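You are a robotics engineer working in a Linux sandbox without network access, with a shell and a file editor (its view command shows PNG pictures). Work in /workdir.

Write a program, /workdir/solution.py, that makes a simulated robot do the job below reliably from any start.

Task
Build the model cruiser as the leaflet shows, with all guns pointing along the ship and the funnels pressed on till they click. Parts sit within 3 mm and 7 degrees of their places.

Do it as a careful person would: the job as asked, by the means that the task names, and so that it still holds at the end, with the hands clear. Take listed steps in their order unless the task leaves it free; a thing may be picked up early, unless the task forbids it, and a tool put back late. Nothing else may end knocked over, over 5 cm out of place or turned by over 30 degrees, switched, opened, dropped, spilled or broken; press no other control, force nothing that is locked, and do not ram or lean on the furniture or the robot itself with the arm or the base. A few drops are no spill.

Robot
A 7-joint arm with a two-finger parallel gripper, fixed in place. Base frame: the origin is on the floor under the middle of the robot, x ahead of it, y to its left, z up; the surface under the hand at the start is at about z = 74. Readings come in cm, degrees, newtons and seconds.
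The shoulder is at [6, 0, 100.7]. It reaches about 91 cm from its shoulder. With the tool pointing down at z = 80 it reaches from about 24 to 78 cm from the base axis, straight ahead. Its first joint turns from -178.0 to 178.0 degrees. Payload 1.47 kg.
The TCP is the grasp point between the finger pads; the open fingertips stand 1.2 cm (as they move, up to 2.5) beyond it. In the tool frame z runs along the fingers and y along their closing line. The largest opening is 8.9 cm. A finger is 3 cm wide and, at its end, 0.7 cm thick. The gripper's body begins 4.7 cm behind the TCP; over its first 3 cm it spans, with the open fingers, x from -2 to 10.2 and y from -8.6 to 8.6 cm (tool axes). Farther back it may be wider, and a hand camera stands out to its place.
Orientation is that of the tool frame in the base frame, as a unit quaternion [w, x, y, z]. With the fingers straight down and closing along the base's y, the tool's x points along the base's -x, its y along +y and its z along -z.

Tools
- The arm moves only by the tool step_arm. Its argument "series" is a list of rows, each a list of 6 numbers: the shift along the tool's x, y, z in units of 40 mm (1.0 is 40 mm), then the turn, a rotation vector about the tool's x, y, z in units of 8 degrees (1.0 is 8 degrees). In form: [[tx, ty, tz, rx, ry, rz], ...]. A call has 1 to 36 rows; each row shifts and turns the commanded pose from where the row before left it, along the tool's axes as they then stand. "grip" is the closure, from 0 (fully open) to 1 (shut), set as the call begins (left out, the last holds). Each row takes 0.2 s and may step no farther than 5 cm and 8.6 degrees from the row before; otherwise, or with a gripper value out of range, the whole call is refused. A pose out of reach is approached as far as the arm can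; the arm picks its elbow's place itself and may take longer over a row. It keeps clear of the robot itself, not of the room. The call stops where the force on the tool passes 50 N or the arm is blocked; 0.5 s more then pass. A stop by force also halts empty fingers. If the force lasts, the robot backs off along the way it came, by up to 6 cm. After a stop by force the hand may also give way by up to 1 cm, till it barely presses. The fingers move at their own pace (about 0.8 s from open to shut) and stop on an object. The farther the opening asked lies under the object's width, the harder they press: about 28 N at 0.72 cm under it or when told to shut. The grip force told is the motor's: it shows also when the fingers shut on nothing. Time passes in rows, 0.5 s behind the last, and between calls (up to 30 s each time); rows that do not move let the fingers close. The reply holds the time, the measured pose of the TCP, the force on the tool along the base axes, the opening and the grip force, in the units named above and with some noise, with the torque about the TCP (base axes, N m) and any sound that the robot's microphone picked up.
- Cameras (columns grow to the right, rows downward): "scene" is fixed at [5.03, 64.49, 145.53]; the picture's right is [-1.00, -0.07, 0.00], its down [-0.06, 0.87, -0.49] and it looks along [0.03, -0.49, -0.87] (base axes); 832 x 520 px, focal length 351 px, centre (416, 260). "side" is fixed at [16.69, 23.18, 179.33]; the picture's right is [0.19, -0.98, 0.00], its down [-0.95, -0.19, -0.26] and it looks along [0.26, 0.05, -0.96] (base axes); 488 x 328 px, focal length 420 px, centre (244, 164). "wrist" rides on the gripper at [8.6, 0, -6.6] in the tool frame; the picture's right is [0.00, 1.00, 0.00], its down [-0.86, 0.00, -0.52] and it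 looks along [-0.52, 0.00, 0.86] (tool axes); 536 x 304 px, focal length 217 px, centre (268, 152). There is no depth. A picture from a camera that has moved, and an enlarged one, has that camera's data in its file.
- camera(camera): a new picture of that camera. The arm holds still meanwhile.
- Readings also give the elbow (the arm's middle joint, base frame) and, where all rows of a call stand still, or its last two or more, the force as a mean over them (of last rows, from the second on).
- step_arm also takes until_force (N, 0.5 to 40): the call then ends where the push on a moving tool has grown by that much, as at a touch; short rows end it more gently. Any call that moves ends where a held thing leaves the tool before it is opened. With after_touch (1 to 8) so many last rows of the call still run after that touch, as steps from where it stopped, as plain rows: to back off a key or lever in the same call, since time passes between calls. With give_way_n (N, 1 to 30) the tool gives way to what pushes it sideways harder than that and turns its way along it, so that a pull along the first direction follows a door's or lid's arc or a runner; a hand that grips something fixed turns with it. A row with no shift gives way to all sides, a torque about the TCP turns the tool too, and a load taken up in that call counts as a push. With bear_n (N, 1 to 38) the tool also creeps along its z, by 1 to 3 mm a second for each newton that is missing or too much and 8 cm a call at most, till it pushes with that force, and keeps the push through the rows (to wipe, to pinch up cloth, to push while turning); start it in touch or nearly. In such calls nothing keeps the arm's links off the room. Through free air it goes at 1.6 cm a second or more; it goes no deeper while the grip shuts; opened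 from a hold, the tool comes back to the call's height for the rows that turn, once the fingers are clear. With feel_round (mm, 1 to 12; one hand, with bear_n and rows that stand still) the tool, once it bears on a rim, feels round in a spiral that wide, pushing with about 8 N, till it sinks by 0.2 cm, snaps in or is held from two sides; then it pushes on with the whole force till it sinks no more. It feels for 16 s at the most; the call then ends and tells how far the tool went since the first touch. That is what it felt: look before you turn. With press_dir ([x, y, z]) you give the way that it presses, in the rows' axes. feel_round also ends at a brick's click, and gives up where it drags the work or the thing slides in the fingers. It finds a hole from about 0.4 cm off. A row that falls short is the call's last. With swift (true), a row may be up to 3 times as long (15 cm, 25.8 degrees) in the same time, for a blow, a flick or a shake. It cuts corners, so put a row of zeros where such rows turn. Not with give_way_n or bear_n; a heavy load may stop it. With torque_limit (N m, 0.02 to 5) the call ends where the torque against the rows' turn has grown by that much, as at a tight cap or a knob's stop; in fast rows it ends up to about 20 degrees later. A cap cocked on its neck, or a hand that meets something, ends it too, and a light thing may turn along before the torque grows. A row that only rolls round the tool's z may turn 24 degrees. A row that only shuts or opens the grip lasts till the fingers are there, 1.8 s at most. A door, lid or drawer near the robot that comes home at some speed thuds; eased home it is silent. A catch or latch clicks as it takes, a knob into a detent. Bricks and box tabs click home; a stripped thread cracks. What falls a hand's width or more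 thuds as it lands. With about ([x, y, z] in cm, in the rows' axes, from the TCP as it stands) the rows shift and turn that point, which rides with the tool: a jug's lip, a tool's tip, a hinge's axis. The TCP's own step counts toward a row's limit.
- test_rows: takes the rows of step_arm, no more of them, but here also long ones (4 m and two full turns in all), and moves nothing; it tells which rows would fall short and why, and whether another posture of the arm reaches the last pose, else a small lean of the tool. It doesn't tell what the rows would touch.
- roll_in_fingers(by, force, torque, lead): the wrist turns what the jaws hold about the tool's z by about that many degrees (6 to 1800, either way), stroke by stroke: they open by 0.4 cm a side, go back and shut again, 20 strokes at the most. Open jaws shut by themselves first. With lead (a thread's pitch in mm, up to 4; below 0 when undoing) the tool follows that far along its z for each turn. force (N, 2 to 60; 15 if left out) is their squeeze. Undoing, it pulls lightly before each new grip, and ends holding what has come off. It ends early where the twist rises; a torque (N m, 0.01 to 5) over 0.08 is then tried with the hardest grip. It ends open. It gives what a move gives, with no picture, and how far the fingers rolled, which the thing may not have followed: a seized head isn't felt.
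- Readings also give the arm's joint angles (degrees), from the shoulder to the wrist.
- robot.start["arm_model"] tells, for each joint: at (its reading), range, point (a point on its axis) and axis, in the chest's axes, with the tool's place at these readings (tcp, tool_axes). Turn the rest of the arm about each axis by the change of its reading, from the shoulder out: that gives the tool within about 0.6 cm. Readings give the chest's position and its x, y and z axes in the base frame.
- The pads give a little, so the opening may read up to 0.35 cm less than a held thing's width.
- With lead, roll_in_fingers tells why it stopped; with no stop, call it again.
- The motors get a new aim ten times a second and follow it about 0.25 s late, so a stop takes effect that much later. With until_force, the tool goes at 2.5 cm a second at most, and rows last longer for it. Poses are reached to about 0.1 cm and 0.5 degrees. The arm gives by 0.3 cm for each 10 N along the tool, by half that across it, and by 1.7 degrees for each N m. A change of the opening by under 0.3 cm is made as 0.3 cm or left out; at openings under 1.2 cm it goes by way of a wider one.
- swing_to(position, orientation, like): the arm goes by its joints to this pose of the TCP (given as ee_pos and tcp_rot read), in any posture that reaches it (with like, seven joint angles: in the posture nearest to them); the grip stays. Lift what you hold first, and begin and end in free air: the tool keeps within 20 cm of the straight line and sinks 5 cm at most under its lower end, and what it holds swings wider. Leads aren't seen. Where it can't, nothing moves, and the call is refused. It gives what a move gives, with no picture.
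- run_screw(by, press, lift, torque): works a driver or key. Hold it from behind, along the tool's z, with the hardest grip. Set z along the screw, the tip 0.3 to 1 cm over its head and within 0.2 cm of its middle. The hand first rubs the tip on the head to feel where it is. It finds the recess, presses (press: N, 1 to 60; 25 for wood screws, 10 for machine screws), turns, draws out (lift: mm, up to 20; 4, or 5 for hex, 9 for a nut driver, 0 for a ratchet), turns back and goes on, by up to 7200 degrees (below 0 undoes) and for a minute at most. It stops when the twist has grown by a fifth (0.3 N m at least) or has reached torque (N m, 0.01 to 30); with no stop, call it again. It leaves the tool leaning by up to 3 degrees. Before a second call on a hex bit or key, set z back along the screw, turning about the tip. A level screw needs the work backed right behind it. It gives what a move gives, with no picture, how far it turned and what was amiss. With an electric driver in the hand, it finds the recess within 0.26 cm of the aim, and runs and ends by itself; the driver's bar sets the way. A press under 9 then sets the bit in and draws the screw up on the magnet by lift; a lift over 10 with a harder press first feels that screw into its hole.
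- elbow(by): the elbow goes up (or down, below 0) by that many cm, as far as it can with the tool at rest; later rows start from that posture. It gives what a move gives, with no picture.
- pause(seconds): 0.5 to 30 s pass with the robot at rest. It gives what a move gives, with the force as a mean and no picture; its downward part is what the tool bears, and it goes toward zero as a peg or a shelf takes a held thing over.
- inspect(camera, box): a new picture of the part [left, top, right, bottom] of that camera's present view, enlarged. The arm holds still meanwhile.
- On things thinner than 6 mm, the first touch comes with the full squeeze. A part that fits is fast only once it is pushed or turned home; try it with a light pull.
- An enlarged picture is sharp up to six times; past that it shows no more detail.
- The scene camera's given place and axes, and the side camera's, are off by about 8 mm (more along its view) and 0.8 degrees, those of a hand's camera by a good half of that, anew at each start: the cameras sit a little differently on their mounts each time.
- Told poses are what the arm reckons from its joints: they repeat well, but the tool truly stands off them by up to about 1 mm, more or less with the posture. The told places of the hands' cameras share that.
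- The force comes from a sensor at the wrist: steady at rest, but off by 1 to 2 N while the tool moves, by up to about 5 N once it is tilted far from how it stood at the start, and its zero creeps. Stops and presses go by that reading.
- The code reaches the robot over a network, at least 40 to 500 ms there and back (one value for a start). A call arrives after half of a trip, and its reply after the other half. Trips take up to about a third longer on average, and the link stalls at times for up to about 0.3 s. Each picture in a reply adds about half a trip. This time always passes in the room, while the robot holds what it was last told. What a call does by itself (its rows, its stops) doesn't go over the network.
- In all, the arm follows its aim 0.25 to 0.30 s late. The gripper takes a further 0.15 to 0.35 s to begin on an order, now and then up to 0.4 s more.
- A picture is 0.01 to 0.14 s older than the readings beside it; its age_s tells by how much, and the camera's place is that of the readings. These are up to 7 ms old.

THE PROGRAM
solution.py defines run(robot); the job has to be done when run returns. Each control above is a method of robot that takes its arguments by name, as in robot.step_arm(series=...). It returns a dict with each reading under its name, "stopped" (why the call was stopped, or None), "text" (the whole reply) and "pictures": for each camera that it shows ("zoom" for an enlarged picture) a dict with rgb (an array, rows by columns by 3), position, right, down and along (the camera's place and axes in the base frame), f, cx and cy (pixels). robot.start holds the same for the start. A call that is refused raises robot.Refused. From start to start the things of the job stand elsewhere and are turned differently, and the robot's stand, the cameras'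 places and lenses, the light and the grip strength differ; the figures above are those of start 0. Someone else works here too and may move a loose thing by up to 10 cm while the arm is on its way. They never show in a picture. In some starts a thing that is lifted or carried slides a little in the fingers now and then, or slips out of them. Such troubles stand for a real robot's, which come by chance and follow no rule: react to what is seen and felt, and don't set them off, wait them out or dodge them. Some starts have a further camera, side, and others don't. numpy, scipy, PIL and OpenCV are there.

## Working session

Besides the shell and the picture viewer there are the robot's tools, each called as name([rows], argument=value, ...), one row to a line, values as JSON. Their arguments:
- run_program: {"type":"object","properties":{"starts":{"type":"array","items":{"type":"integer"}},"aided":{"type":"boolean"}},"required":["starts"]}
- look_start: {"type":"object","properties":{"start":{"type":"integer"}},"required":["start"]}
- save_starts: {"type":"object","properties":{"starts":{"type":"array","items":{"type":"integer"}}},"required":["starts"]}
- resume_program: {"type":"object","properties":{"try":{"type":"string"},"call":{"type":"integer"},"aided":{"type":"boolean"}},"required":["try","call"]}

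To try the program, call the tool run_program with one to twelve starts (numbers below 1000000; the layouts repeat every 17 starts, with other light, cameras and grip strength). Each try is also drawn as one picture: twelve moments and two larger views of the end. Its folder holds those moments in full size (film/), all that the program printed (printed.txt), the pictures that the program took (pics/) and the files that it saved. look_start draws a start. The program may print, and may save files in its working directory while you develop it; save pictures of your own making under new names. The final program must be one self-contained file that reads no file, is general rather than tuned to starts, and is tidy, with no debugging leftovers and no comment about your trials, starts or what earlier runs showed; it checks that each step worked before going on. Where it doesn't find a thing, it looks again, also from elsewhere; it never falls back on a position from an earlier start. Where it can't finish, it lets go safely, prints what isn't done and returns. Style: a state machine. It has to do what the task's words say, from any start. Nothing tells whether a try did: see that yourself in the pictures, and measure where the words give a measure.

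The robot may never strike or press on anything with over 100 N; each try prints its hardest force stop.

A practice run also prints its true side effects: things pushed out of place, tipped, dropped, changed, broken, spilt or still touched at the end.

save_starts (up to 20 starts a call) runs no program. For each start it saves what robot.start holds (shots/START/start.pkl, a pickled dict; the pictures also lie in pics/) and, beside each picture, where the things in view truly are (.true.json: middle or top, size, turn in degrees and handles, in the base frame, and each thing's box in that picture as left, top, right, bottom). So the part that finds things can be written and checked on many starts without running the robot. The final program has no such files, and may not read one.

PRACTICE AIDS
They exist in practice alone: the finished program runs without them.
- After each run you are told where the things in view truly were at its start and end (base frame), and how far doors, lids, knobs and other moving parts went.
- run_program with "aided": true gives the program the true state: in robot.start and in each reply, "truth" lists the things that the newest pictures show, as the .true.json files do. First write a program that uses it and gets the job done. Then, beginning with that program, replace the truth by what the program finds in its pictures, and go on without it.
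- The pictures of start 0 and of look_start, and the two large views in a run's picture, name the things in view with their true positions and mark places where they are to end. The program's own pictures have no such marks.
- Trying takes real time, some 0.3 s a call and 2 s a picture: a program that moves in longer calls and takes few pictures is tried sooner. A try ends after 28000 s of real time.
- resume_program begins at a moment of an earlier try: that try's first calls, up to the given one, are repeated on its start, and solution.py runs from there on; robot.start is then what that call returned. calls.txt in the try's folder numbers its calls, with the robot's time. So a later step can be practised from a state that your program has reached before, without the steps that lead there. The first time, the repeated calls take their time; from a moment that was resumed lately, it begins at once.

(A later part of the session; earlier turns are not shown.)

```bash
cd /workdir/dev; cat bench.py plan.py
```

```text
# ---------------------------------------------------------------- the bench

SWELL = 0.015  # how much fatter or thinner than they are things may look
ROOM, SWING = 1.5, 2.4  # kept round the hand on its way: empty, and with a part that may slide in it


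def play(sideways, up, tilt, twist):
    """How far a thing may be off its supposed pose, in cm and degrees, as the spread of a fit."""
    return sideways, sideways, up, tilt, tilt, twist


class Thing:
    """Something on the table; a part that has been put in its place knows its seat."""

    def __init__(self, kind, place):
        self.kind, self.shape, self.place, self.seat = kind, kind.shape, place, None
        self.shunned = []  # the hand's orientations on it that have not worked

    @property
    def middle(self):
        return apply(self.place, self.shape.middle)


def obstacle(place, *solids):
    return Thing(Kind('obstacle', Shape(solids)), place)


class Bench:
    """The things as they were last seen, and the room that they leave for the arm."""

    def __init__(self, things=(), white=None):
        self.things, self.white = list(things), white

    def without(self, *things):
        return Bench((t for t in self.things if t not in things), self.white)

    def plus(self, *things):
        return Bench(self.things + list(things), self.white)

    def of_kind(self, kind):
        return [t for t in self.things if t.kind is kind]

    @property
    def hull(self):
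        return self.of_kind(HULL)[0]

    def gap(self, shape, place, within):
        """The distance of a placed shape from the nearest thing, as far as it is under within."""
        local = apply(inv(place), np.reshape([t.middle for t in self.things], (-1, 3)))
        apart = np.linalg.norm(local - local.clip(shape.low, shape.high), axis=1) - [t.shape.radius for t in self.things]
        for k in np.argsort(apart):
            if within <= 0 or apart[k] > within:
                break
            within = gap_between(shape, place, self.things[k].shape, self.things[k].place, within)
        return within

    def overlaps(self, thing):
        """Whether another loose part or a part of the ship already takes up this thing's room."""
        core = apply(thing.place, (thing.shape.cloud + thing.shape.middle) / 2)
        return any(t.shape.gap(apply(inv(t.place), core), 0.1) < -0.05 for t in self.things
                   if t.kind.grips or t.kind is HOLDER and thing.kind is not MAST)

    def clearance(self, tool, opening, load=None, within=ROOM):
        """The least gap round the hand and its load (a shape and its pose in the hand)."""
        for shape, place in [(hand(opening), tool)] + ([(load[0], tool @ load[1])] if load else []):
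            within = self.gap(shape, place, min(within, apply(place, shape.corners)[:, 2].min() - TABLE))
        return within

    def arm_clear(self, tools):
        """Whether the wrist and the forearm keep off the table and all things, for each tool pose."""
        arm = Posture(tools)
        shares = np.linspace(0, 0.8, 7)[:, None, None]
        balls = np.concatenate([[arm.flange], arm.wrist + shares * (arm.elbow - arm.wrist)])
        lowest = balls[..., 2].min(0) - LINK_RADIUS
        clear = lowest > TABLE + 2
        for thing in self.things:
            if thing.middle[2] + thing.shape.radius > lowest.min():
                local = apply(inv(thing.place), balls.reshape(-1, 3))
                gaps = np.min([solid.gap(local) for solid in thing.shape.solids], 0)
                clear &= gaps.reshape(len(balls), -1).min(0) > LINK_RADIUS
        return clear

    def route(self, start, goal, opening, load=None):
        """Tool poses from one polar pose to another: up, across as low as is safe, and down."""
        def clear(poses, margin):
            return not poses or (self.arm_clear(poses).all() and
                                 all(self.clearance(T, opening, load, margin) >= margin for T in poses))

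        ends = [self.clearance(from_polar(end), opening, load) for end in (start, goal)]
        short = np.abs(goal - start) @ (1, 1, 0, 0.2, 0.2, 0.2) < 5
        rooms = [min(0.8 * min(ends), ROOM)] if short else [SWING, ROOM] if load else [ROOM]
        for room, lift in itertools.product(rooms, (0, 1.5, 3, 5, 7.5, 10, 13, 17, 22, 28)):
            for inward in (0, 8) if lift > 3 else (0,):
                high = np.array([start, goal]) - (0, inward, 0, 0, 0, 0)
                high[:, 2] = max(start[2], goal[2]) + lift
                high = drawn_in(high)
                legs = joined(start, high[0]), joined(*high), joined(high[1], goal)
                margins = min(0.8 * ends[0] - 0.05, 0.6), room, min(0.8 * ends[1], 0.6)
                if all(clear(legs[k], margins[k]) for k in (1, 2, 0)):
                    return legs[0] + legs[1] + legs[2]
        return None

    def in_view(self, thing, tool, opening):
        """The share of a thing's edges that the hand's camera would have in sight from a tool pose."""
        camera = tool @ CAMERA
        points = thing.shape.points[thing.shape.visible(apply(inv(thing.place), camera[:3, 3]))]
        points = apply(thing.place, points[::1 + len(points) // 60])
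        seen = apply(inv(camera), points)
        shown = (np.abs(seen[:, :2]) < seen[:, 2:] * (1.15, 0.66)).all(1)
        for shape, place in [(hand(opening, False), tool)] + [(t.shape, t.place) for t in self.things if t is not thing]:
            shown &= ~shape.hides(apply(inv(place), camera[:3, 3]), apply(inv(place), points))
        return shown.mean()

    def viewpoint(self, point, distance, twist, lean, opening=WIDEST, thing=None):
        """A free tool pose whose camera looks at the point, as near to this twist and lean as may be."""
        poses, costs = [], []
        for a, b in itertools.product(range(-165, 166, 15), (-15, 0, 10, 20, 30)):
            T = hand_pose((0, 0, 0), heading(point - SHOULDER) + 180 + a, b)
            camera = T @ CAMERA
            poses.append(shifted(T, point - distance * unit(camera[:3, 2] - 0.15 * camera[:3, 1]) - camera[:3, 3]))
            costs.append(abs(a - twist) / 30 + abs(b - lean) / 10)
        costs = costs + Posture(poses).strain + np.where(self.arm_clear(poses), 0, np.inf)
        for share, k in itertools.product((0.7, 0.35), np.argsort(costs)[:np.isfinite(costs).sum()]):
            if (not thing or self.in_view(thing, poses[k], opening) > share) and self.clearance(poses[k], opening) >= ROOM:
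                return poses[k]
        return None

    def likeness(self, thing, views):
        """How well, from 0 to 1, the colours where a thing would show agree with its paints."""
        agreements, weights = [1.0], [1e-6]
        for view in views if self.white is not None else ():
            for paint, (colour, count) in view.paints(thing).items():
                red, green, blue = np.log(colour / self.white)
                least, most, redness, blueness = PAINTS[paint]
                light = (red + green + blue) / 3
                off = np.array([light - np.clip(light, least, most), red - green - redness, blue - green - blueness])
                agreements.append(math.exp(-0.5 * np.sum((off / (0.2, 0.18, 0.25)) ** 2)))
                weights.append(math.sqrt(count))
        return float(np.average(agreements, weights=weights))

    def fit(self, thing, views, spread, reaches, fitter=surest_fit, frame=None):
        """Fits a thing to the views. The fit has its place, and a score that counts its colours too."""
        fit = self.fit_together([thing], views, pose(thing.middle) if frame is None else frame, spread, reaches, fitter)
        fit.place = fit.change @ thing.place
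        fit.score = fit.match * (0.4 + 0.6 * self.likeness(Thing(thing.kind, fit.place), views))
        return fit

    def fit_together(self, things, views, frame, spread, reaches, fitter=surest_fit):
        """Fits things to the views as one body that shifts and turns in a frame. The fit has the change of its pose."""
        sightings = [view.sighting(t.shape, t.place, self.without(t).things) for view in views for t in things]

        def model(values):
            change = frame @ nudge(values[:6]) @ inv(frame)
            changes = {view: inv(view.camera) @ change @ view.camera for view in views}
            return [Sighting(s.view, s.shape, changes[s.view] @ s.place, s.blockers, values[6]) for s in sightings]

        fit = fitter(model, spread + (SWELL,), reaches)
        fit.change = frame @ nudge(fit.values[:6]) @ inv(frame)
        fit.shift, fit.turn = np.linalg.norm(fit.values[:3]), np.linalg.norm(fit.values[3:6])
        return fit


# ---------------------------------------------------------------- choosing a grasp

# How a thing gets to a goal: the grip's width, the opening to come with, and the thing's pose in the hand.
Plan = collections.namedtuple('Plan', 'cost thing width opening pick in_hand goal')

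BACK = 5.0  # the hand comes and goes this far along its fingers
HOVER = 1.6  # above what a part goes onto
LET_GO = 0.8  # how much wider than the part the fingers open
STEEPEST = 63.0
PAD_SPOTS = np.stack(np.meshgrid(np.arange(-2.4, 2.5, 0.2), np.arange(-0.5, 3.0, 0.05)), -1).reshape(-1, 2)


def lift_of(kind):
    return max(3.5, kind.lead + 0.8)


def backed(tool, by=BACK):
    return tool @ pose((0, 0, -by))


def comings_and_goings(tools, rise):
    """Tool poses as they are, then raised, then backed off."""
    return np.array([tools, pose(rise * UP) @ tools, backed(tools)])


def eased(bench, tools, pivots, rise, most):
    """For each tool pose, its cost and a small sideways roll about its pivot that helps the arm to reach it."""
    def costs_of(poses):
        arm = Posture(comings_and_goings(poses, rise))
        lean = arm.lean[:len(poses)]
        costs = arm.strain.reshape(3, -1).max(0) + (lean / 32) ** 2 + lean / 60
        return np.where(lean < STEEPEST, costs, np.inf), arm.stretch.reshape(3, -1).max(0)

    rolls = np.tile(np.eye(4), (len(tools), 1, 1))
    costs, stretch = costs_of(tools)
    far = np.flatnonzero((stretch > FULL_STRETCH - 0.5) & (stretch < FULL_STRETCH + 0.5 * most))
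    for share in (-1, -0.5, 0.5, 1) if len(far) else ():
        roll = np.tile(np.eye(4), (len(far), 1, 1))
        roll[:, :3, :3] = Rotation.from_rotvec(unit(np.cross(UP, tools[far, :3, 1])) * share * most * DEG).as_matrix()
        roll[:, :3, 3] = pivots[far] - np.einsum('nij,nj->ni', roll[:, :3, :3], pivots[far])
        trial = costs_of(roll @ tools[far])[0] + 1 + 3 * abs(share)
        better = trial < costs[far]
        costs[far[better]], rolls[far[better]] = trial[better], roll[better]
    able = np.isfinite(costs)
    if able.any():
        costs[able] += np.where(bench.arm_clear((rolls @ tools)[able]), 0, np.inf)
    return costs, rolls


def pad_placings(grip, grasp, ends):
    """(cost, grasp) for a few ways to lay the pads on a part; ends are its poses, each with the level under it."""
    tip, length, rotation = fingertip(grip.width), grip.span[1] - grip.span[0], grasp[:3, :3]
    middles = np.c_[PAD_SPOTS[:, 0], 0 * PAD_SPOTS[:, 0], tip - PAD_SPOTS[:, 1]]
    line = middles[:, None] + np.linspace(-0.48, 0.48, 25)[:, None] * length * rotation[2]
    touching = (np.abs(line[..., 0]) < PAD_HALF - 0.12) & (line[..., 2] < tip - 0.06) & (line[..., 2] > tip - 3.4)
    contact = touching.mean(1) * length
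    off_middle = np.abs((line[..., 0] * touching).sum(1)) / touching.sum(1).clip(1)
    costs = np.where(contact < 0.35, np.inf, 5 * (1 - contact / min(0.85 * length, 2.0)).clip(0) ** 2)
    costs += 0.4 * off_middle ** 2 + 0.15 * PAD_SPOTS[:, 1]
    corners = np.array([(x, y * (grip.width / 2 + 1.3), tip) for x in (-PAD_HALF, PAD_HALF) for y in (-1, 1)])
    for place, level in ends:
        upward = place[2, :3] @ rotation
        floor = (place @ grasp)[2, 3] - level + (corners @ upward).min() - middles @ upward
        costs += np.where(floor < 0.1, np.inf, 25 * (0.34 - floor).clip(0) ** 2)
    bands = np.digitize(PAD_SPOTS[:, 0], (-1.1, -0.7, -0.3, 0.3, 0.7, 1.1))
    best = sorted((np.argmin(np.where(bands == band, costs, np.inf)) for band in range(7)), key=costs.__getitem__)
    return [(costs[k], grasp @ pose(-middles[k])) for k in best if np.isfinite(costs[k])]


def tightness(bench, part, tool, width, opening, rise):
    """The cost of the room round a hand that comes to a part or leaves it, and that holds it up by rise."""
    whole, load = bench.plus(part), (part.shape, inv(tool) @ part.place)
    if (not np.isfinite(Posture(comings_and_goings(tool, rise)).strain).all()
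            or any(whole.clearance(backed(tool, by), opening, None, 0.08) < 0.08 for by in (0, 1.5, 3, BACK))
            or any(bench.clearance(shifted(tool, up * UP), width, None, 0.08) < 0.08 for up in (0, rise / 2))
            or bench.clearance(shifted(tool, rise * UP), width, load, 0.2) < 0.2):
        return np.inf
    return 3 * (1 - bench.clearance(shifted(tool, 0.5 * UP), opening, None, 0.75) / 0.75) ** 2


def lowest(shape, place):
    return apply(place, shape.corners)[:, 2].min()


def plan_move(bench, thing, goals, most=np.inf):
    """The cheapest plan, if one costs less than most, that takes a thing to one of the goals (cost, pose)."""
    kind, bench, grasps = thing.kind, bench.without(thing), []
    for grip, flip in itertools.product(kind.grips, (-90, 90)):
        level = flat(*grip.middle, np.mean(grip.span), grip.heading + flip) @ np.diag([-1.0, 1, -1, 1])
        if abs((thing.place @ level)[2, 1]) < 0.45:
            pitched = [level @ nudge((0, 0, 0, 0, pitch, 0)) for pitch in np.arange(-180, 180, 7.5)]
            grasps += [(grip, grasp) for grasp in pitched if (thing.place @ grasp)[2, 2] < -math.cos(STEEPEST * DEG)]
    if not grasps or not goals:
        return None
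    rough = np.array([backed(grasp, 2.0) for _, grasp in grasps])
    anchors = apply(thing.place, [grasp[:3, 3] for _, grasp in grasps])
    pick_costs, pick_rolls = eased(bench, thing.place @ rough, anchors, lift_of(kind), 10.0)
    pick_costs += [grip.cost + 1.5 * sum(np.abs(grasp[:3, :3] - other).max() < 0.3 for other in thing.shunned)
                   for grip, grasp in grasps]
    pairs = np.array(list(itertools.product(np.flatnonzero(np.isfinite(pick_costs)), range(len(goals))))).reshape(-1, 2)
    if not len(pairs):
        return None
    places = np.array([place for _, place in goals])[pairs[:, 1]]
    costs, rolls = eased(bench, places @ rough[pairs[:, 0]], places[:, :3, 3], kind.lead + HOVER, 5.0)
    costs += [pick_costs[g] + goals[k][0] for g, k in pairs]

    known, best = {}, None

    def room(place, tool, width, opening, rise):
        key = (np.round(tool, 2) + 0.0).tobytes(), opening
        if key not in known:
            known[key] = tightness(bench, Thing(kind, place), tool, width, opening, rise)
        return known[key]

    for n in np.argsort(costs):
        if costs[n] >= most or len(known) > 4000:
            break
        (grip, grasp), start, goal = grasps[pairs[n, 0]], pick_rolls[pairs[n, 0]] @ thing.place, rolls[n] @ places[n]
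        ends = (start, lowest(kind.shape, thing.place)), (goal, lowest(kind.shape, places[n]))
        for cost, laid in pad_placings(grip, grasp, ends):
            cost += costs[n]
            if cost < most:
                cost += room(goal, goal @ laid, grip.width, grip.width + LET_GO, kind.lead + HOVER)
            for spare in (1.7, 0.9) if cost < most else ():
                opening = min(grip.width + spare, WIDEST)
                total = cost + 0.4 * (1.7 - spare) + room(thing.place, start @ laid, grip.width, opening, lift_of(kind))
                if total < most and gap_between(hand(grip.width + 0.35), laid, kind.shape, np.eye(4), 0.05) >= 0.05:
                    most, best = total - 0.05, Plan(total, thing, grip.width, opening, start @ laid, inv(laid), goal)
    return best


def plan_release(bench, kind, in_hand, width, goals):
    """The best of the goals (cost, pose) for a part that is in the hand already, or None."""
    places = np.array([place for _, place in goals]).reshape(-1, 4, 4)
    costs, rolls = eased(bench, places @ inv(in_hand), places[:, :3, 3], kind.lead + HOVER, 5.0)
    costs += [cost for cost, _ in goals]
    best, most = None, np.inf
    for n in np.argsort(costs)[:200]:
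        if costs[n] < most:
            there = Thing(kind, rolls[n] @ places[n])
            cost = costs[n] + tightness(bench, there, there.place @ inv(in_hand), width, width + LET_GO, kind.lead + HOVER)
            if cost < most:
                best, most = there.place, cost - 0.05
    return best


def seat_goals(kind, place):
    return [(0.0, place @ flat(0, 0, 0, 360 * k / kind.folds)) for k in range(kind.folds)]


def free_spots(bench, thing, spots):
    """A few places on the mat with room for the thing and the hand, the handiest first."""
    others = [t for t in bench.things if t is not thing and t.kind.name != 'obstacle']
    gaps = np.array([np.min([solid.gap(apply(inv(t.place), spots + 0.5 * UP)) for solid in t.shape.solids], 0)
                     - (6 if t.kind in (HULL, HOLDER, MAST) else 0) for t in others]).min(0) - thing.shape.radius
    reach = np.linalg.norm((spots - SHOULDER)[:, :2], axis=1)
    costs = np.abs(reach - 50) / 8 + np.linalg.norm(spots - thing.middle, axis=1) / 50 + (4 - gaps).clip(0)
    chosen = []
    for spot in spots[np.argsort(costs)]:
        if len(chosen) < 5 and all(np.linalg.norm(spot - other) > 5 for other in chosen):
            chosen.append(spot)
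    return chosen


def plan_detour(bench, thing, spots, onward):
    """A plan that sets a thing down on the mat so that onward(thing there), if given, finds a plan for it."""
    best, kind = None, thing.kind
    for spot, rest in itertools.product(free_spots(bench, thing, spots), rests(kind)):
        if rest[2, 2] > 0.99 or kind is FUNNEL and rest[2, 2] > -0.5 or kind is MAST:
            goals = []
            for yaw in range(0, 360, 360 if kind.folds > 2 and rest[2, 2] > 0.99 else 30):
                there = Thing(kind, flat(*spot, yaw) @ rest)
                if bench.without(thing).gap(kind.shape, there.place, 0.8) >= 0.8:
                    plan = onward(there) if onward else None
                    if plan or not onward:
                        goals += [(plan.cost if plan else 0, place) for _, place in seat_goals(kind, there.place)]
            best = plan_move(bench, thing, goals, best.cost if best else np.inf) or best
        if best and best.cost < 16:
            break
    return best
```

```bash
cd /workdir/dev; sed -n 1,330p job.py
```

```text
# ---------------------------------------------------------------- the job

State = enum.Enum('State', 'FIND_HULL SURVEY CHOOSE SEARCH APPROACH GRASP CARRY RETHINK ALIGN FIND_AGAIN '
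                           'LOWER PRESS RELEASE CHECK INSPECT FINISH DONE')

SURVEY_POINTS = ((-20, 0), (-20, -20), (2, -20), (24, -20), (24, 0), (2, 0))  # on the table, in the hull's axes
SQUEEZE = 0.8  # how much narrower than a part the fingers are told to close
TOUCH = 5.0  # newtons
PRESSES = (24.0, 31.0, 38.0)  # newtons on a funnel, till it clicks
GIVE = 0.065  # cm that the arm gives for each newton
MOST_TRIES = 9  # of each seat

GRIP_MIDDLE = np.array([0.0, 0.0, 1.7])
FIRMLY_HELD = (0.1, 0.06, 0.08, 0.6, 1.2, 1.5)  # in the tool's axes
SLID = (0.5, 0.06, 0.4, 0.6, 8.0, 2.0)
SEATED = play(0.1, 0.1, 1.5, 4.0)

# Where a part is tried after it has landed on top of what it should go onto: along the line of sight, and across it.
RETRIES = [(0, 0), (0, 0), (0.14, 0), (-0.14, 0), (0, 0.14), (0, -0.14), (0.27, 0), (-0.27, 0)]


class Dropped(Exception):
    """The part has left the fingers."""


class Load:
    """A part in the fingers. If final, aim is its goal in the frame of its seat; else a pose on the mat."""

    def __init__(self, thing, width, in_hand, aim, final):
        self.thing, self.kind, self.width, self.aim, self.final = thing, thing.kind, width, aim, final
        self.gripped = self.in_hand = in_hand  # as it is known to have been gripped, and as it was last seen
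        self.target = None  # where its foot is to end, as last seen
        self.counts = collections.Counter()


def misplacement(kind, place, wanted):
    """How far a part is from a pose, in cm and in degrees."""
    off, middle = inv(wanted) @ place, kind.shape.middle * UP
    twist = 0 if kind.folds > 2 else wrap(heading(off[:, 0]) * kind.folds) / kind.folds
    return np.linalg.norm(apply(off, middle) - middle), math.hypot(twist, angle(off[:3, 2], UP))


def fit_in_hand(bench, kind, gripped, views):
    """Fits a held part to a near and a wide view. The fit has its pose in the hand, and tells if it has slid."""
    def fit_from(in_hand, spread=SLID, shown=views, reaches=FINE, fitter=Fit):
        fit = bench.fit(Thing(kind, tool @ in_hand), shown, spread, reaches, fitter, tool @ pose(GRIP_MIDDLE))
        fit.in_hand, fit.slid = inv(tool) @ fit.place, spread is SLID
        return fit

    def slides(along_x, along_z, swings):
        return [moved(gripped, GRIP_MIDDLE, (x, 0, z, 0, swing, 0)) for x in along_x for z in along_z for swing in swings]

    tool = views[0].tool
    firm = fit_from(gripped, FIRMLY_HELD, fitter=surest_fit)
    strained = (np.abs(firm.values[:6]) > 2.5 * np.array(FIRMLY_HELD)).any()
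    if firm.match > 0.8 and not strained:
        return firm
    fits = [fit_from(start) for start in slides((-0.8, 0, 0.8), (0, 0.8), [0]) + slides([0], [0], (-15, 15))]
    if max(fit.match for fit in fits + [firm]) < 0.68:
        rough = [fit_from(start, SLID, views[1:], (0.6, 0.35, 0.2))
                 for start in slides(np.arange(-2, 3) * 0.8, np.arange(-1, 3) * 0.8, range(-90, 91, 15))]
        fits += [fit_from(fit.in_hand) for fit in sorted(rough, key=lambda f: -f.score * min(f.length, firm.length))[:5]]
    slid = max(fits, key=lambda f: f.match * min(f.length, 0.6 * firm.length))
    return slid if slid.match > firm.match + (-0.02 if strained else 0.08) else firm


class Builder:
    """The state machine: each state is the method of its name, and returns the next state."""

    def __init__(self, robot):
        self.robot, self.arm, self.bench = robot, Arm(robot), Bench()
        self.wide_view = None  # of the hull and all round it
        self.spots = np.zeros((0, 3))  # places on the mat
        self.seat = self.plan = self.load = None
        self.final = False  # whether the plan ends at the seat, not on the mat
        self.lost_at = None
        self.changed = self.knocked = False  # what may have happened to the ship since it was last looked over
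        self.tries = collections.Counter()
        self.clicked, self.given_up = set(), set()  # names of seats

    def run(self):
        state = State.FIND_HULL
        if RESUME: state = restore(self)  #DEV
        while state is not State.DONE:
            log('STATE', state.name, self.seat.name if self.seat else '', self.robot.calls)  #DEV
            if state is State.CHOOSE: checkpoint(self)  #DEV
            try:
                state = getattr(self, state.name.lower())()
            except Dropped:
                log('DROPPED', self.load.kind.name, state.name, self.held().middle, sound(self.arm.text))  #DEV
                self.knocked |= self.over_ship(self.held().middle, 5)
                state, self.load = self.lose(self.held().middle), None
            except self.robot.Refused:
                log('REFUSED')  #DEV
                self.tries['refused'] += 1
                state = State.FINISH if self.tries['refused'] < 3 else State.DONE
        undone = [seat.name for seat in SEATS if not self.is_done(seat)]
        print('Not done: ' + '; '.join(undone) if undone else 'The cruiser is built.')

    # What the states share

    def built(self):
        """The hull and the parts that are in their seats, by name."""
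        return {t.seat.name if t.seat else 'hull': t for t in self.bench.things if t.seat or t.kind is HULL}

    def is_done(self, seat):
        return seat.name in self.built() and (seat.kind is not FUNNEL or seat.name in self.clicked)

    def loose(self, *kinds):
        return [t for t in self.bench.things if t.kind in kinds and not t.seat]

    def over_ship(self, point, margin=0.0):
        return bool((np.abs(apply(inv(self.bench.hull.place), point)[:2]) < HULL.shape.high[:2] + margin).all())

    def missing(self):
        kinds = [seat.kind for seat in SEATS] + [HOLDER]
        for thing in self.bench.things:
            if thing.kind in kinds:
                kinds.remove(thing.kind)
        return kinds

    def lose(self, point):
        """Begins a search for something that was last known near a point."""
        self.lost_at, self.tries['search'] = point, 0
        return State.SEARCH

    def miss(self):
        """After a plan that did not get hold of its part: another grasp is favoured, and the surroundings looked at."""
        self.plan.thing.shunned.append(inv(self.plan.in_hand)[:3, :3])
        self.rise()
        return self.lose(self.plan.thing.middle)

    def seat_place(self, seat):
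        under = [self.seat_place(other) for other in SEATS if other.name == seat.base]
        return (under[0] if under else self.bench.hull.place) @ seat.offset

    def held(self):
        return Thing(self.load.kind, self.arm.pose @ self.load.in_hand)

    def goal(self):
        return self.seat_place(self.seat) @ self.load.aim if self.load.final else self.load.aim

    def height(self):
        return self.held().place[2, 3] - self.load.target[2]

    def check_load(self):
        if self.load and self.arm.opening < self.load.width - 0.4:
            raise Dropped

    def travel(self, goal):
        """Takes the hand and its load to a tool pose; False if it does not get there."""
        if self.arm.out_of_posture(45 if self.load else 30):
            self.rise()
        return self.take_route(goal)

    def take_route(self, goal):
        arm, load = self.arm, self.load and (self.load.kind.shape, self.load.in_hand)
        route = None if goal is None else self.bench.route(arm.polar(), polar(goal), arm.opening, load)
        if route is None:
            log('NO ROUTE', goal is None)  #DEV
            return False
        way = [arm.pose] + route
        arm.follow(route)
        self.check_load()
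        if arm.is_at(goal):
            return True
        log('NOT THERE', six_of(inv(arm.pose) @ goal), Posture(goal).joints, arm.force)  #DEV
        if arm.stopped or np.linalg.norm(arm.force) > TOUCH:
            here = int(np.argmin([np.abs(tool - arm.pose).sum() for tool in way]))
            arm.straight(*way[max(here - 2, 0):max(here, 1)][::-1])
            self.knocked = True
            self.check_load()
        return False

    def rise(self):
        """Takes the hand up into free air, and sets the arm's posture right there."""
        high = self.arm.polar()
        high[1:5] = np.clip(high[1], 42, 62), max(high[2], TABLE + (38 if self.load else 32)), 0, 0
        high[5] = np.clip(high[5], -120, 120)
        self.take_route(from_polar(high))
        if self.arm.pose[2, 3] > TABLE + 27:
            self.arm.straighten()

    def overlook(self, point, distance=41, twist=0, lean=20, width=51):
        """A view of a point from above, square to the hull but for twist; None if the hand cannot get there."""
        twist += wrap(heading(self.bench.hull.place[:, 1]) - heading(point - SHOULDER))
        if self.travel(self.bench.viewpoint(point, distance, twist, lean, self.arm.opening)):
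            return self.arm.look(point, width) if width else self.arm.look()
        return None

    def overlook_all(self, twist=0):
        frame = on_table(self.bench.hull)
        views = [self.overlook(apply(frame, (x, y, 0)), twist=twist) for x, y in SURVEY_POINTS]
        return [view for view in views if view]

    def move_ship(self, place):
        change = place @ inv(self.bench.hull.place)
        for thing in self.built().values():
            thing.place = change @ thing.place

    def locate_base(self, seat, views, scene):
        """The pose of what a seat is on, as these near views show it; None if the ship is not as expected."""
        built, point = self.built(), self.seat_place(seat)[:3, 3]
        ship = scene.fit_together(built.values(), views, pose(point), play(0.15, 0.08, 0.15, 0.3), FINE)
        log('SHIP', ship.match, ship.values)  #DEV
        if ship.match < 0.55:
            return None
        base = Thing(built[seat.base].kind, ship.change @ built[seat.base].place)
        scene = scene.without(built[seat.base])
        if base.kind is MAST:
            fit = scene.fit(base, views, play(0.04, 0.02, 1.5, 0.1), FINE, frame=pose(base.place[:3, 3]))
        else:
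            fit = scene.fit(base, views, play(0.04, 0.03, 0.15, 0.1 if base.kind is HULL else 0.7), FINE[2:], frame=pose(point))
        log('BASE', fit.match, fit.values)  #DEV
        if np.linalg.norm(ship.values[:2]) > 0.15 or abs(ship.values[5]) > 0.3:
            self.move_ship(moved(built['hull'].place, point, ship.values[:6] * (1, 1, 0, 0, 0, 1)))
        return fit.place

    def look_at_load(self):
        """Near and wide views of the load and what lies under it, and the load's fit to them."""
        arm, load, held = self.arm, self.load, self.held()
        foot = held.place[:3, 3]
        under = foot - min(np.linalg.norm(self.goal()[:3, 3] + load.kind.lead * UP - foot), 2.5) * UP
        views = [arm.look(foot if load.kind is MAST else (held.middle + foot + under) / 3, 13), arm.look(held.middle, 34)]
        self.check_load()
        dump('align', self, views)  #DEV
        fit = fit_in_hand(self.bench, load.kind, load.gripped, views)
        log('HELD', load.kind.name, fit.match, fit.values)  #DEV
        if fit.slid: log('SLID', load.kind.name, six_of(shifted(fit.in_hand, -GRIP_MIDDLE) @ inv(shifted(load.gripped, -GRIP_MIDDLE))))  #DEV
        if fit.match > 0.45:
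            load.in_hand = fit.in_hand
            load.gripped = fit.in_hand if fit.slid else load.gripped
        return views, fit

    def judge(self, thing, views):
        """Fits a part that was put in its seat. The fit has its place on the ship, and tells if it sits right."""
        seat, kind = thing.seat, thing.kind
        base = self.locate_base(seat, views, self.bench)
        wanted, scene = self.seat_place(seat) if base is None else base @ seat.offset, self.bench.without(thing)
        expected = Thing(kind, wanted)
        fit = scene.fit(expected, views, SEATED, FINE)
        if fit.match < 0.7:
            fit = max(fit, scene.fit(expected, views, ANYHOW, (0.9,) + FINE), key=lambda f: f.match)
        distance, turned = misplacement(kind, fit.place, wanted)
        leaning = kind in (MAST, TUB) and angle((wanted if kind is TUB else fit.place)[:3, 2], UP) > 1.5
        fit.right, fit.on_ship = fit.match > 0.55 and distance < 0.24 and turned < 4.5 and not leaning, base is not None
        log('CHECK', seat.name, fit.right, fit.match, fit.values, np.array([distance, turned])); keep('check', views[0], [Thing(kind, fit.place)], scene.things)  #DEV
        fit.place = self.seat_place(seat) @ inv(wanted) @ fit.place
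        return fit

    def examine(self, thing, twists):
        """The best of up to two judgements of a part from near by, with the hand turned by these twists; or None."""
        arm, fits = self.arm, []
        for twist in twists:
            if len(fits) == 2 or any(fit.right and fit.on_ship for fit in fits):
                break
            if twist is None or self.travel(self.bench.viewpoint(
                    thing.middle, 20, wrap(arm.polar()[5] + twist), 0, arm.opening, thing)):
                views = [arm.look(thing.middle, 3.5 * (thing.shape.radius + 1.2)), arm.look(thing.middle, 34)]
                dump('check', self, views)  #DEV
                fits.append(self.judge(thing, views))
        return max(fits, key=lambda fit: fit.match + 0.1 * fit.right + 0.1 * fit.on_ship, default=None)

    def unseat(self, thing, fit):
        """Counts a part as loose again, with all that stands on it; as missing if the fit has not found it."""
        log('WRONG', thing.seat.name)  #DEV
        riders = [t for t in self.built().values() if t.seat and t.seat.base == thing.seat.name]
        if any(t.seat and t.seat.name in self.clicked for t in [thing] + riders):
            print('The %s is out of place and cannot be taken off.' % thing.seat.name)
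            self.given_up.add(thing.seat.name)
            return
        for rider in riders:
            self.unseat(rider, None)
        thing.seat = None
        if fit and fit.match > 0.6:
            thing.place = fit.place
        elif fit:
            self.rise()
            self.bench, self.lost_at = self.bench.without(thing), thing.middle

    def forget_moved(self, views):
        """Takes the loose things off the bench that these views would have to show, but do not."""
        for thing in self.loose(*KINDS):
            showing = [view for view in views if view.shows(apply(thing.place, thing.shape.corners)).all()
                       and self.bench.in_view(thing, view.tool, view.opening) > 0.7]
            if showing and not is_there(self.bench.fit(thing, showing, ANYHOW, (0.4, 0.25, 0.15))):
                log('GONE', thing.kind.name, thing.middle)  #DEV
                self.bench = self.bench.without(thing)

    def plan_for(self, seat):
        """The next plan toward filling a seat, and whether it ends there."""
        bench, goals, plan = self.bench, seat_goals(seat.kind, self.seat_place(seat)), None
        if seat.name in self.built():
            return plan_move(bench, self.built()[seat.name], goals), True
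        parts = self.loose(seat.kind)
        for part in [p for p in parts if self.over_ship(p.middle) and p.middle[2] > TABLE + DECK] or parts:
            plan = plan_move(bench, part, goals, plan.cost if plan else np.inf) or plan
        for part in parts if not plan or plan.cost > 11 else ():
            most = plan.cost - 3 if plan else 20
            detour = plan_detour(bench, part, self.spots, lambda there: plan_move(bench.without(part), there, goals, most))
            if detour:
                return detour, False
        return (plan, True) if plan else (self.clear_way(parts + [Thing(seat.kind, goals[0][1])]), False)

    def clear_way(self, things):
        """A plan that takes one of the loose parts near these things to a free place on the mat, or None."""
        near = [(gap_between(t.shape, t.place, other.shape, other.place, 6.0) - other.middle[2], other)
                for t in things for other in self.loose(*KINDS) if other is not t
                and gap_between(t.shape, t.place, other.shape, other.place, 6.0) < 6.0]
        for _, other in sorted(near, key=lambda pair: pair[0]):
            plan = plan_detour(self.bench, other, self.spots, None)
            if plan:
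                return plan
        return None

    # The states

    def find_hull(self):
        guesses = [find_hull(View(picture, opening=self.arm.opening if name == 'wrist' else None))
                   for name, picture in self.robot.start['pictures'].items()]
        points = [place[:3, 3] - DECK * UP for score, place in sorted(guesses, key=lambda g: -g[0]) if score > 0.3]
        points += [from_polar((bearing, 60, TABLE, 0, 0, 0))[:3, 3] for bearing in (0, 40, 80, -40, -80)]
        for point in points:
            for _ in range(2):
                if not self.travel(self.bench.viewpoint(point, 46, 0, 20)):
                    break
                self.arm.straighten()
                self.wide_view = self.arm.look()
                score, place = find_hull(self.wide_view)
                if score < 0.48:
```

```bash
cd /workdir/dev; sed -n 331,660p job.py
```

```text
                    break
                if np.linalg.norm((place[:3, 3] - point)[:2]) < 8:
                    place = self.bench.fit(Thing(HULL, place), [self.wide_view], LEVEL, (1.2, 0.6, 0.4)).place
                    self.bench.things = [Thing(HULL, place)]
                    return State.SURVEY
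                point = place[:3, 3] - DECK * UP
        return State.FINISH

    def survey(self):
        bench, hull = self.bench, self.bench.hull
        obstacles, self.spots = find_surroundings(self.wide_view, hull)
        bench.things += obstacles
        views = self.overlook_all()
        self.arm.straighten()
        near = [self.overlook(apply(hull.place, (x, 0, 0)), 24, twist, 0, 28)
                for x, twist in ((-13, -110), (13, -110), (13, 110), (-13, 110))]
        of_hull = [view for view in [self.wide_view] + views + near
                   if view and view.shows(apply(hull.place, hull.shape.points)).mean() > 0.25]
        calibration = calibrate(hull, of_hull)
        if calibration is None:
            self.tries['survey'] += 1
            return State.FIND_HULL if self.tries['survey'] < 3 else State.FINISH
        hull.place, self.arm.mount = calibration
        for view in views + of_hull:
            view.remount(self.arm.mount)
        whites = [view.paints(hull).get('white', (None, 0)) for view in of_hull]
        bench.white = np.median([colour for colour, count in whites if count > 300], axis=0)
        find_things(bench, views, self.missing())
        return State.SEARCH if self.missing() else State.CHOOSE

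    def choose(self):
        self.seat = seat = next((s for s in SEATS if not self.is_done(s) and s.name not in self.given_up
                                 and s.base in self.built()), None)
        if self.knocked or seat is None:
            return State.INSPECT if self.knocked or self.changed else State.FINISH
        self.tries[seat.name] += 1
        self.plan, self.final = self.plan_for(seat) if self.tries[seat.name] <= MOST_TRIES else (None, False)
        if not self.plan:
            log('GIVEN UP', seat.name)  #DEV
            self.given_up.add(seat.name)
            return State.CHOOSE
        log('PLAN', show(self.plan), self.final)  #DEV
        return State.APPROACH

    def search(self):
        """Looks for what is missing or has moved: first round the place where it was lost, then everywhere."""
        turn_of_search = self.tries['search']
        self.tries['search'] += 1
        if self.lost_at is not None and turn_of_search < 3:
            twist, distance, lean = ((0, 34, 20), (110, 30, 0), (-110, 30, 0))[turn_of_search]
            views = [view for view in [self.overlook(np.r_[self.lost_at[:2], TABLE], distance, twist, lean, 44)] if view]
        else:
            views = self.overlook_all(twist=(0, 60, -60)[turn_of_search % 3])
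        dump('search', self, views)  #DEV
        self.forget_moved(views)
        for tumbled in (False, True):
            find_things(self.bench, views, self.missing(), tumbled)
        log('SEARCHED', [k.name for k in self.missing()])  #DEV
        return State.SEARCH if self.missing() and turn_of_search < 5 else State.CHOOSE

    def approach(self):
        arm, plan, thing = self.arm, self.plan, self.plan.thing
        stand = backed(plan.pick)
        if self.bench.in_view(thing, stand, plan.opening) < (0.3 if thing.kind in (DECKHOUSE, MAST) else 0.6):
            stand = self.bench.viewpoint(thing.middle, 22, polar(stand)[5], 0, plan.opening, thing)
        if plan.opening < arm.opening:
            arm.set_fingers(plan.opening)
        if not self.travel(stand):
            return self.miss()
        arm.set_fingers(plan.opening)
        view = arm.look(thing.middle, 3.5 * (thing.shape.radius + 0.9))
        on_mat = abs(lowest(thing.shape, thing.place) - TABLE) < 0.15 and abs(thing.place[2, :3]).max() > 0.999
        spread = ON_TABLE if on_mat else IN_HOLDER if thing.kind is MAST and thing.place[2, 2] > 0.9 else ANYHOW
        fit = self.bench.fit(thing, [view], spread, FINE)
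        log('SEEN', fit.score, fit.match, fit.values); keep('pick', view, [Thing(thing.kind, fit.place)], self.bench.without(thing).things)  #DEV
        if not is_there(fit):
            if thing.seat:
                self.knocked = True
                return State.CHOOSE
            arm.straight(backed(arm.pose, 3))
            self.rise()
            self.bench = self.bench.without(thing)
            return self.lose(thing.middle)
        change, thing.place = fit.place @ inv(thing.place), fit.place
        if fit.shift > 0.6 or fit.turn > 8:
            return State.CHOOSE
        self.plan = plan._replace(pick=change @ plan.pick)
        return State.GRASP

    def grasp(self):
        arm, plan = self.arm, self.plan
        if not arm.is_at(backed(plan.pick)) and not self.travel(backed(plan.pick)):
            return self.miss()
        arm.straight(backed(plan.pick, 2.6), step=1.0)
        arm.straight(plan.pick, step=0.25, until_force=TOUCH)
        off = (inv(arm.pose) @ plan.pick)[:3, 3]
        if np.linalg.norm(off) < 0.25:
            arm.set_fingers(plan.width - SQUEEZE)
            off = (inv(arm.pose) @ plan.pick)[:3, 3]
            log('GRIP', arm.opening, plan.width, arm.squeeze, off)  #DEV
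            if abs(arm.opening - plan.width) < 0.45:
                aim = inv(self.seat_place(self.seat)) @ plan.goal if self.final else plan.goal
                self.load = Load(plan.thing, arm.opening, shifted(plan.in_hand, off * (1, 0, 1)), aim, self.final)
                self.bench, self.changed, arm.clicked = self.bench.without(plan.thing), True, False
                if plan.thing.seat:
                    return State.PRESS
                arm.shift(lift_of(plan.thing.kind) * UP, step=0.8)
                self.check_load()
                return State.CARRY
            arm.set_fingers(plan.opening)
        log('MISSED', off)  #DEV
        arm.straight(backed(arm.pose))
        return self.miss()

    def carry(self):
        """Brings the part over its goal, so high that it touches nothing however it may have slid on the way."""
        load, bench, shape = self.load, self.bench, self.load.kind.shape
        load.counts['looks'] = 0
        hover = stand_off = shifted(self.goal() @ inv(load.in_hand), (load.kind.lead + HOVER) * UP)
        for up in np.arange(0.8, 10, 0.8):
            higher = from_polar(drawn_in(polar(shifted(hover, up * UP)))[0])
            if bench.gap(shape, stand_off @ load.in_hand, SWING) == SWING or \
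                    bench.clearance(higher, load.width, (shape, load.in_hand), 0.2) < 0.2:
                break
            stand_off = higher
        if self.travel(stand_off):
            return State.ALIGN
        self.look_at_load()
        self.rise()
        return State.RETHINK

    def rethink(self):
        """Finds another way to the seat for the part as it now lies in the hand, or else a place on the mat."""
        load, bench = self.load, self.bench
        load.counts['rethinks'] += 1
        if load.final and load.counts['rethinks'] < 5:
            goals = [(10 * up, shifted(place, up * UP)) for up in (0, 0.1, 0.2)
                     for _, place in seat_goals(load.kind, self.seat_place(self.seat))]
            goal = plan_release(bench, load.kind, load.in_hand, load.width, goals)
            if goal is not None:
                load.aim = inv(self.seat_place(self.seat)) @ goal
                return State.CARRY
        load.final = False
        load.counts['spots'] += 1
        for spot in free_spots(bench, self.held(), self.spots)[load.counts['spots'] // 2:]:
            goals = [(4 * k + 8 * up, flat(*(spot + up * UP), yaw) @ rest) for k, rest in enumerate(rests(load.kind))
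                     for up in (0, 0.3, 0.8) for yaw in range(0, 360, 30)]
            goals = [(cost, place) for cost, level in goals for _, place in seat_goals(load.kind, level)]
            load.aim = plan_release(bench, load.kind, load.in_hand, load.width, goals)
            if load.aim is not None:
                return State.CARRY
        return State.FINISH

    def align(self):
        """Looks at the part in the fingers and at its seat, and brings the one just over the other."""
        arm, load, before = self.arm, self.load, self.held()
        kind, lead = load.kind, load.kind.lead if load.final else 0.0
        load.counts['looks'] += 1
        views, fit = self.look_at_load()
        held, goal = self.held(), self.goal()
        if fit.match <= 0.45 and load.final:
            load.final = False
            return State.RETHINK
        if fit.slid:
            tool = goal @ inv(load.in_hand)
            if angle(held.place[:3, 2], before.place[:3, 2]) > 8 or \
                    tightness(self.bench, Thing(kind, goal), tool, load.width, load.width + LET_GO, lead + HOVER) == np.inf:
                return State.RETHINK
        load.target = goal[:3, 3]
        if load.final:
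            base = self.locate_base(self.seat, views, self.bench.plus(held))
            if base is None:
                return State.FIND_AGAIN
            goal = base @ self.seat.offset @ load.aim
            load.target = base[:3, 3] + self.seat.offset[:3, 3] if kind is TUB else goal[:3, 3]
            keep('align', views[0], [held, Thing(self.built()[self.seat.base].kind, base)], self.bench.without(self.built()[self.seat.base]).things)  #DEV

        entry = shifted(goal, lead * (goal[:3, 2] if kind is TUB else UP) + 0.5 * UP)
        error = np.linalg.norm((held.place[:3, 3] - entry[:3, 3])[:2])
        log('ERROR', error, six_of(inv(entry) @ held.place))  #DEV
        again = load.final and load.counts['looks'] < 6 and (load.counts['looks'] < 2 or error > 0.3)
        if again or not load.final or misplacement(HULL, held.place, entry)[1] > 0.7:
            tool = entry @ inv(load.in_hand)
            above = shifted(tool, np.clip(arm.pose[2, 3] - tool[2, 3], 0, HOVER - 0.5) * UP)
            arm.straight(above, tool, step=0.5, until_force=1.5 * TOUCH)
            self.check_load()
        if again:
            return State.ALIGN
        sight = unit((held.place - views[0].camera)[:3, 3] * (1, 1, 0))
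        self.centre(entry[:3, 3] + RETRIES[load.counts['landings'] % len(RETRIES)] @ np.array([sight, np.cross(UP, sight)]))
        return State.LOWER

    def centre(self, point):
        """Shifts the hand on the level till the foot of its load is over a point."""
        for _ in range(3):
            error = (point - self.held().place[:3, 3]) * (1, 1, 0)
            if np.abs(error).max() > 0.06:
                self.arm.shift(error)
        self.check_load()
        log('LEFT', (point - self.held().place[:3, 3])[:2])  #DEV

    def find_again(self):
        """Looks for the ship where it is not as expected."""
        self.tries['find again'] += 1
        twist = 40 * (self.tries['find again'] % 3 - 1)
        view = self.overlook(self.bench.hull.place[:3, 3] - DECK * UP, 46, twist, 20, None)
        score, place = find_hull(view) if view else (0, None)
        if score > 0.3:
            self.move_ship(place)
            fit = self.bench.fit_together(self.built().values(), [view], pose(place[:3, 3]), LEVEL, (1.2, 0.6, 0.4, 0.2))
            self.move_ship(fit.change @ place)
        log('FOUND AGAIN', score, six_of(self.bench.hull.place))  #DEV
        self.knocked = True
        if not self.load:
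            return State.CHOOSE
        self.load.counts['rethinks'] += 2
        return State.RETHINK

    def lower(self):
        """Sets the part down, and tells from the height of the touch whether it has gone onto its seat."""
        arm, load = self.arm, self.load
        kind, lead = load.kind, load.kind.lead
        if kind is TUB and load.final and arm.shift(-2 * UP, step=0.1, until_force=TOUCH):
            self.centre(load.target)
        arm.shift(-(self.height() + 0.3) * UP, step=0.1, until_force=TOUCH)
        self.check_load()
        height = self.height()
        log('DOWN', height, arm.force, bool(arm.stopped), sound(arm.text))  #DEV
        if not load.final:
            return State.RELEASE
        if height < (0.3 if kind is FUNNEL else min(0.4 * lead, 0.35)):
            return State.PRESS if kind is FUNNEL else State.RELEASE
        load.counts['landings'] += 1
        if lead < 1 and height < lead + 0.5:
            # The touch shows how far off the part was misjudged along the line of sight.
            ray = self.held().middle - (arm.pose @ CAMERA)[:3, 3]
            excess = height - np.clip(height, lead - 0.15, lead)
            load.gripped = load.in_hand = shifted(load.in_hand, -excess / ray[2] * ray @ arm.pose[:3, :3])
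        arm.shift(max(lead + 0.5 - self.height() + GIVE * arm.force[2], 0.3) * UP, step=0.5)
        self.check_load()
        if load.counts['landings'] < len(RETRIES):
            load.counts['looks'] = 1
            return State.ALIGN
        load.final = False
        return State.RETHINK

    def press(self):
        """Pushes a funnel home, harder each time, till it is heard to click."""
        arm = self.arm
        for push in PRESSES:
            if not arm.clicked:
                arm.shift(-1.3 * GIVE * push * UP, step=0.1, until_force=push - max(arm.force[2], 0))
                self.check_load()
                log('PRESS', self.held().place[2, 3] - self.seat_place(self.seat)[2, 3], arm.force, bool(arm.stopped), sound(arm.text))  #DEV
        if arm.clicked:
            self.clicked.add(self.seat.name)
        else:
            self.tries[self.seat.name] += 2
        return State.RELEASE

    def release(self):
        arm, load, thing = self.arm, self.load, self.load.thing
        if arm.force[2] > 3:
            arm.shift(GIVE * (arm.force[2] - 1.5) * UP, step=0.3)
        thing.place, self.load = self.held().place, None
        self.bench.things.append(thing)
        if thing.kind in (MAST, TUB):  # a mast has to come to rest upright before the fingers leave it
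            arm.set_fingers(load.width + 0.3)
            arm.wait(1.0)
        arm.set_fingers(load.width + LET_GO)
        arm.straight(backed(arm.pose, 1.5), backed(arm.pose), step=1.0)
        if load.final:
            thing.seat, thing.place = self.seat, self.seat_place(self.seat)
            return State.CHECK
        thing.place = shifted(load.aim, (TABLE - lowest(thing.shape, load.aim)) * UP)
        return State.CHOOSE

    def check(self):
        """Makes sure that the part sits right, in doubt also from another side."""
        thing = self.built()[self.seat.name]
        fit = self.examine(thing, (None, 90, -90))
        if not fit.on_ship:
            return State.FIND_AGAIN
        if not fit.right:
            self.unseat(thing, fit)
        return self.lose(self.lost_at) if not fit.right and self.missing() else State.CHOOSE

    def inspect(self):
        """Looks the whole ship over, and closely at each part that seems not to sit right."""
        self.changed = self.knocked = False
        self.tries['inspections'] += 1
        if self.tries['inspections'] > 12:
            return State.CHOOSE
        right, missing = set(), len(self.missing())
        for x, twist in ((-14, -110), (0, -110), (14, -110), (14, 110), (0, 110), (-14, 110)):
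            point = apply(self.bench.hull.place, (x, 0, 3))
            due = [t for t in self.built().values() if t.seat and t not in right and
                   abs(apply(inv(self.bench.hull.place), t.middle)[0] - x) <= 7]
            view = self.overlook(point, 25, twist, 0, 34) if due else None
            if view: dump('inspect', self, [view])  #DEV
            right.update(t for t in due if view and self.bench.in_view(t, view.tool, view.opening) > 0.4
                         and self.judge(t, [view]).right)
        for seat in SEATS:
            thing = self.built().get(seat.name)
            fit = self.examine(thing, (0, 90, -90)) if thing and thing not in right and seat.name not in self.given_up else None
            if fit and not fit.right:
                self.unseat(thing, fit)
        return self.lose(self.lost_at) if len(self.missing()) > missing else State.CHOOSE

    def finish(self):
        if self.load:
            self.arm.shift((TABLE - lowest(self.load.kind.shape, self.held().place)) * UP, step=0.4, until_force=TOUCH)
            self.load.final, self.load.aim = False, self.held().place
            self.release()
        self.rise()
        return State.DONE


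def run(robot):
    robot = Counting(robot)  #DEV
    Builder(robot).run()
```

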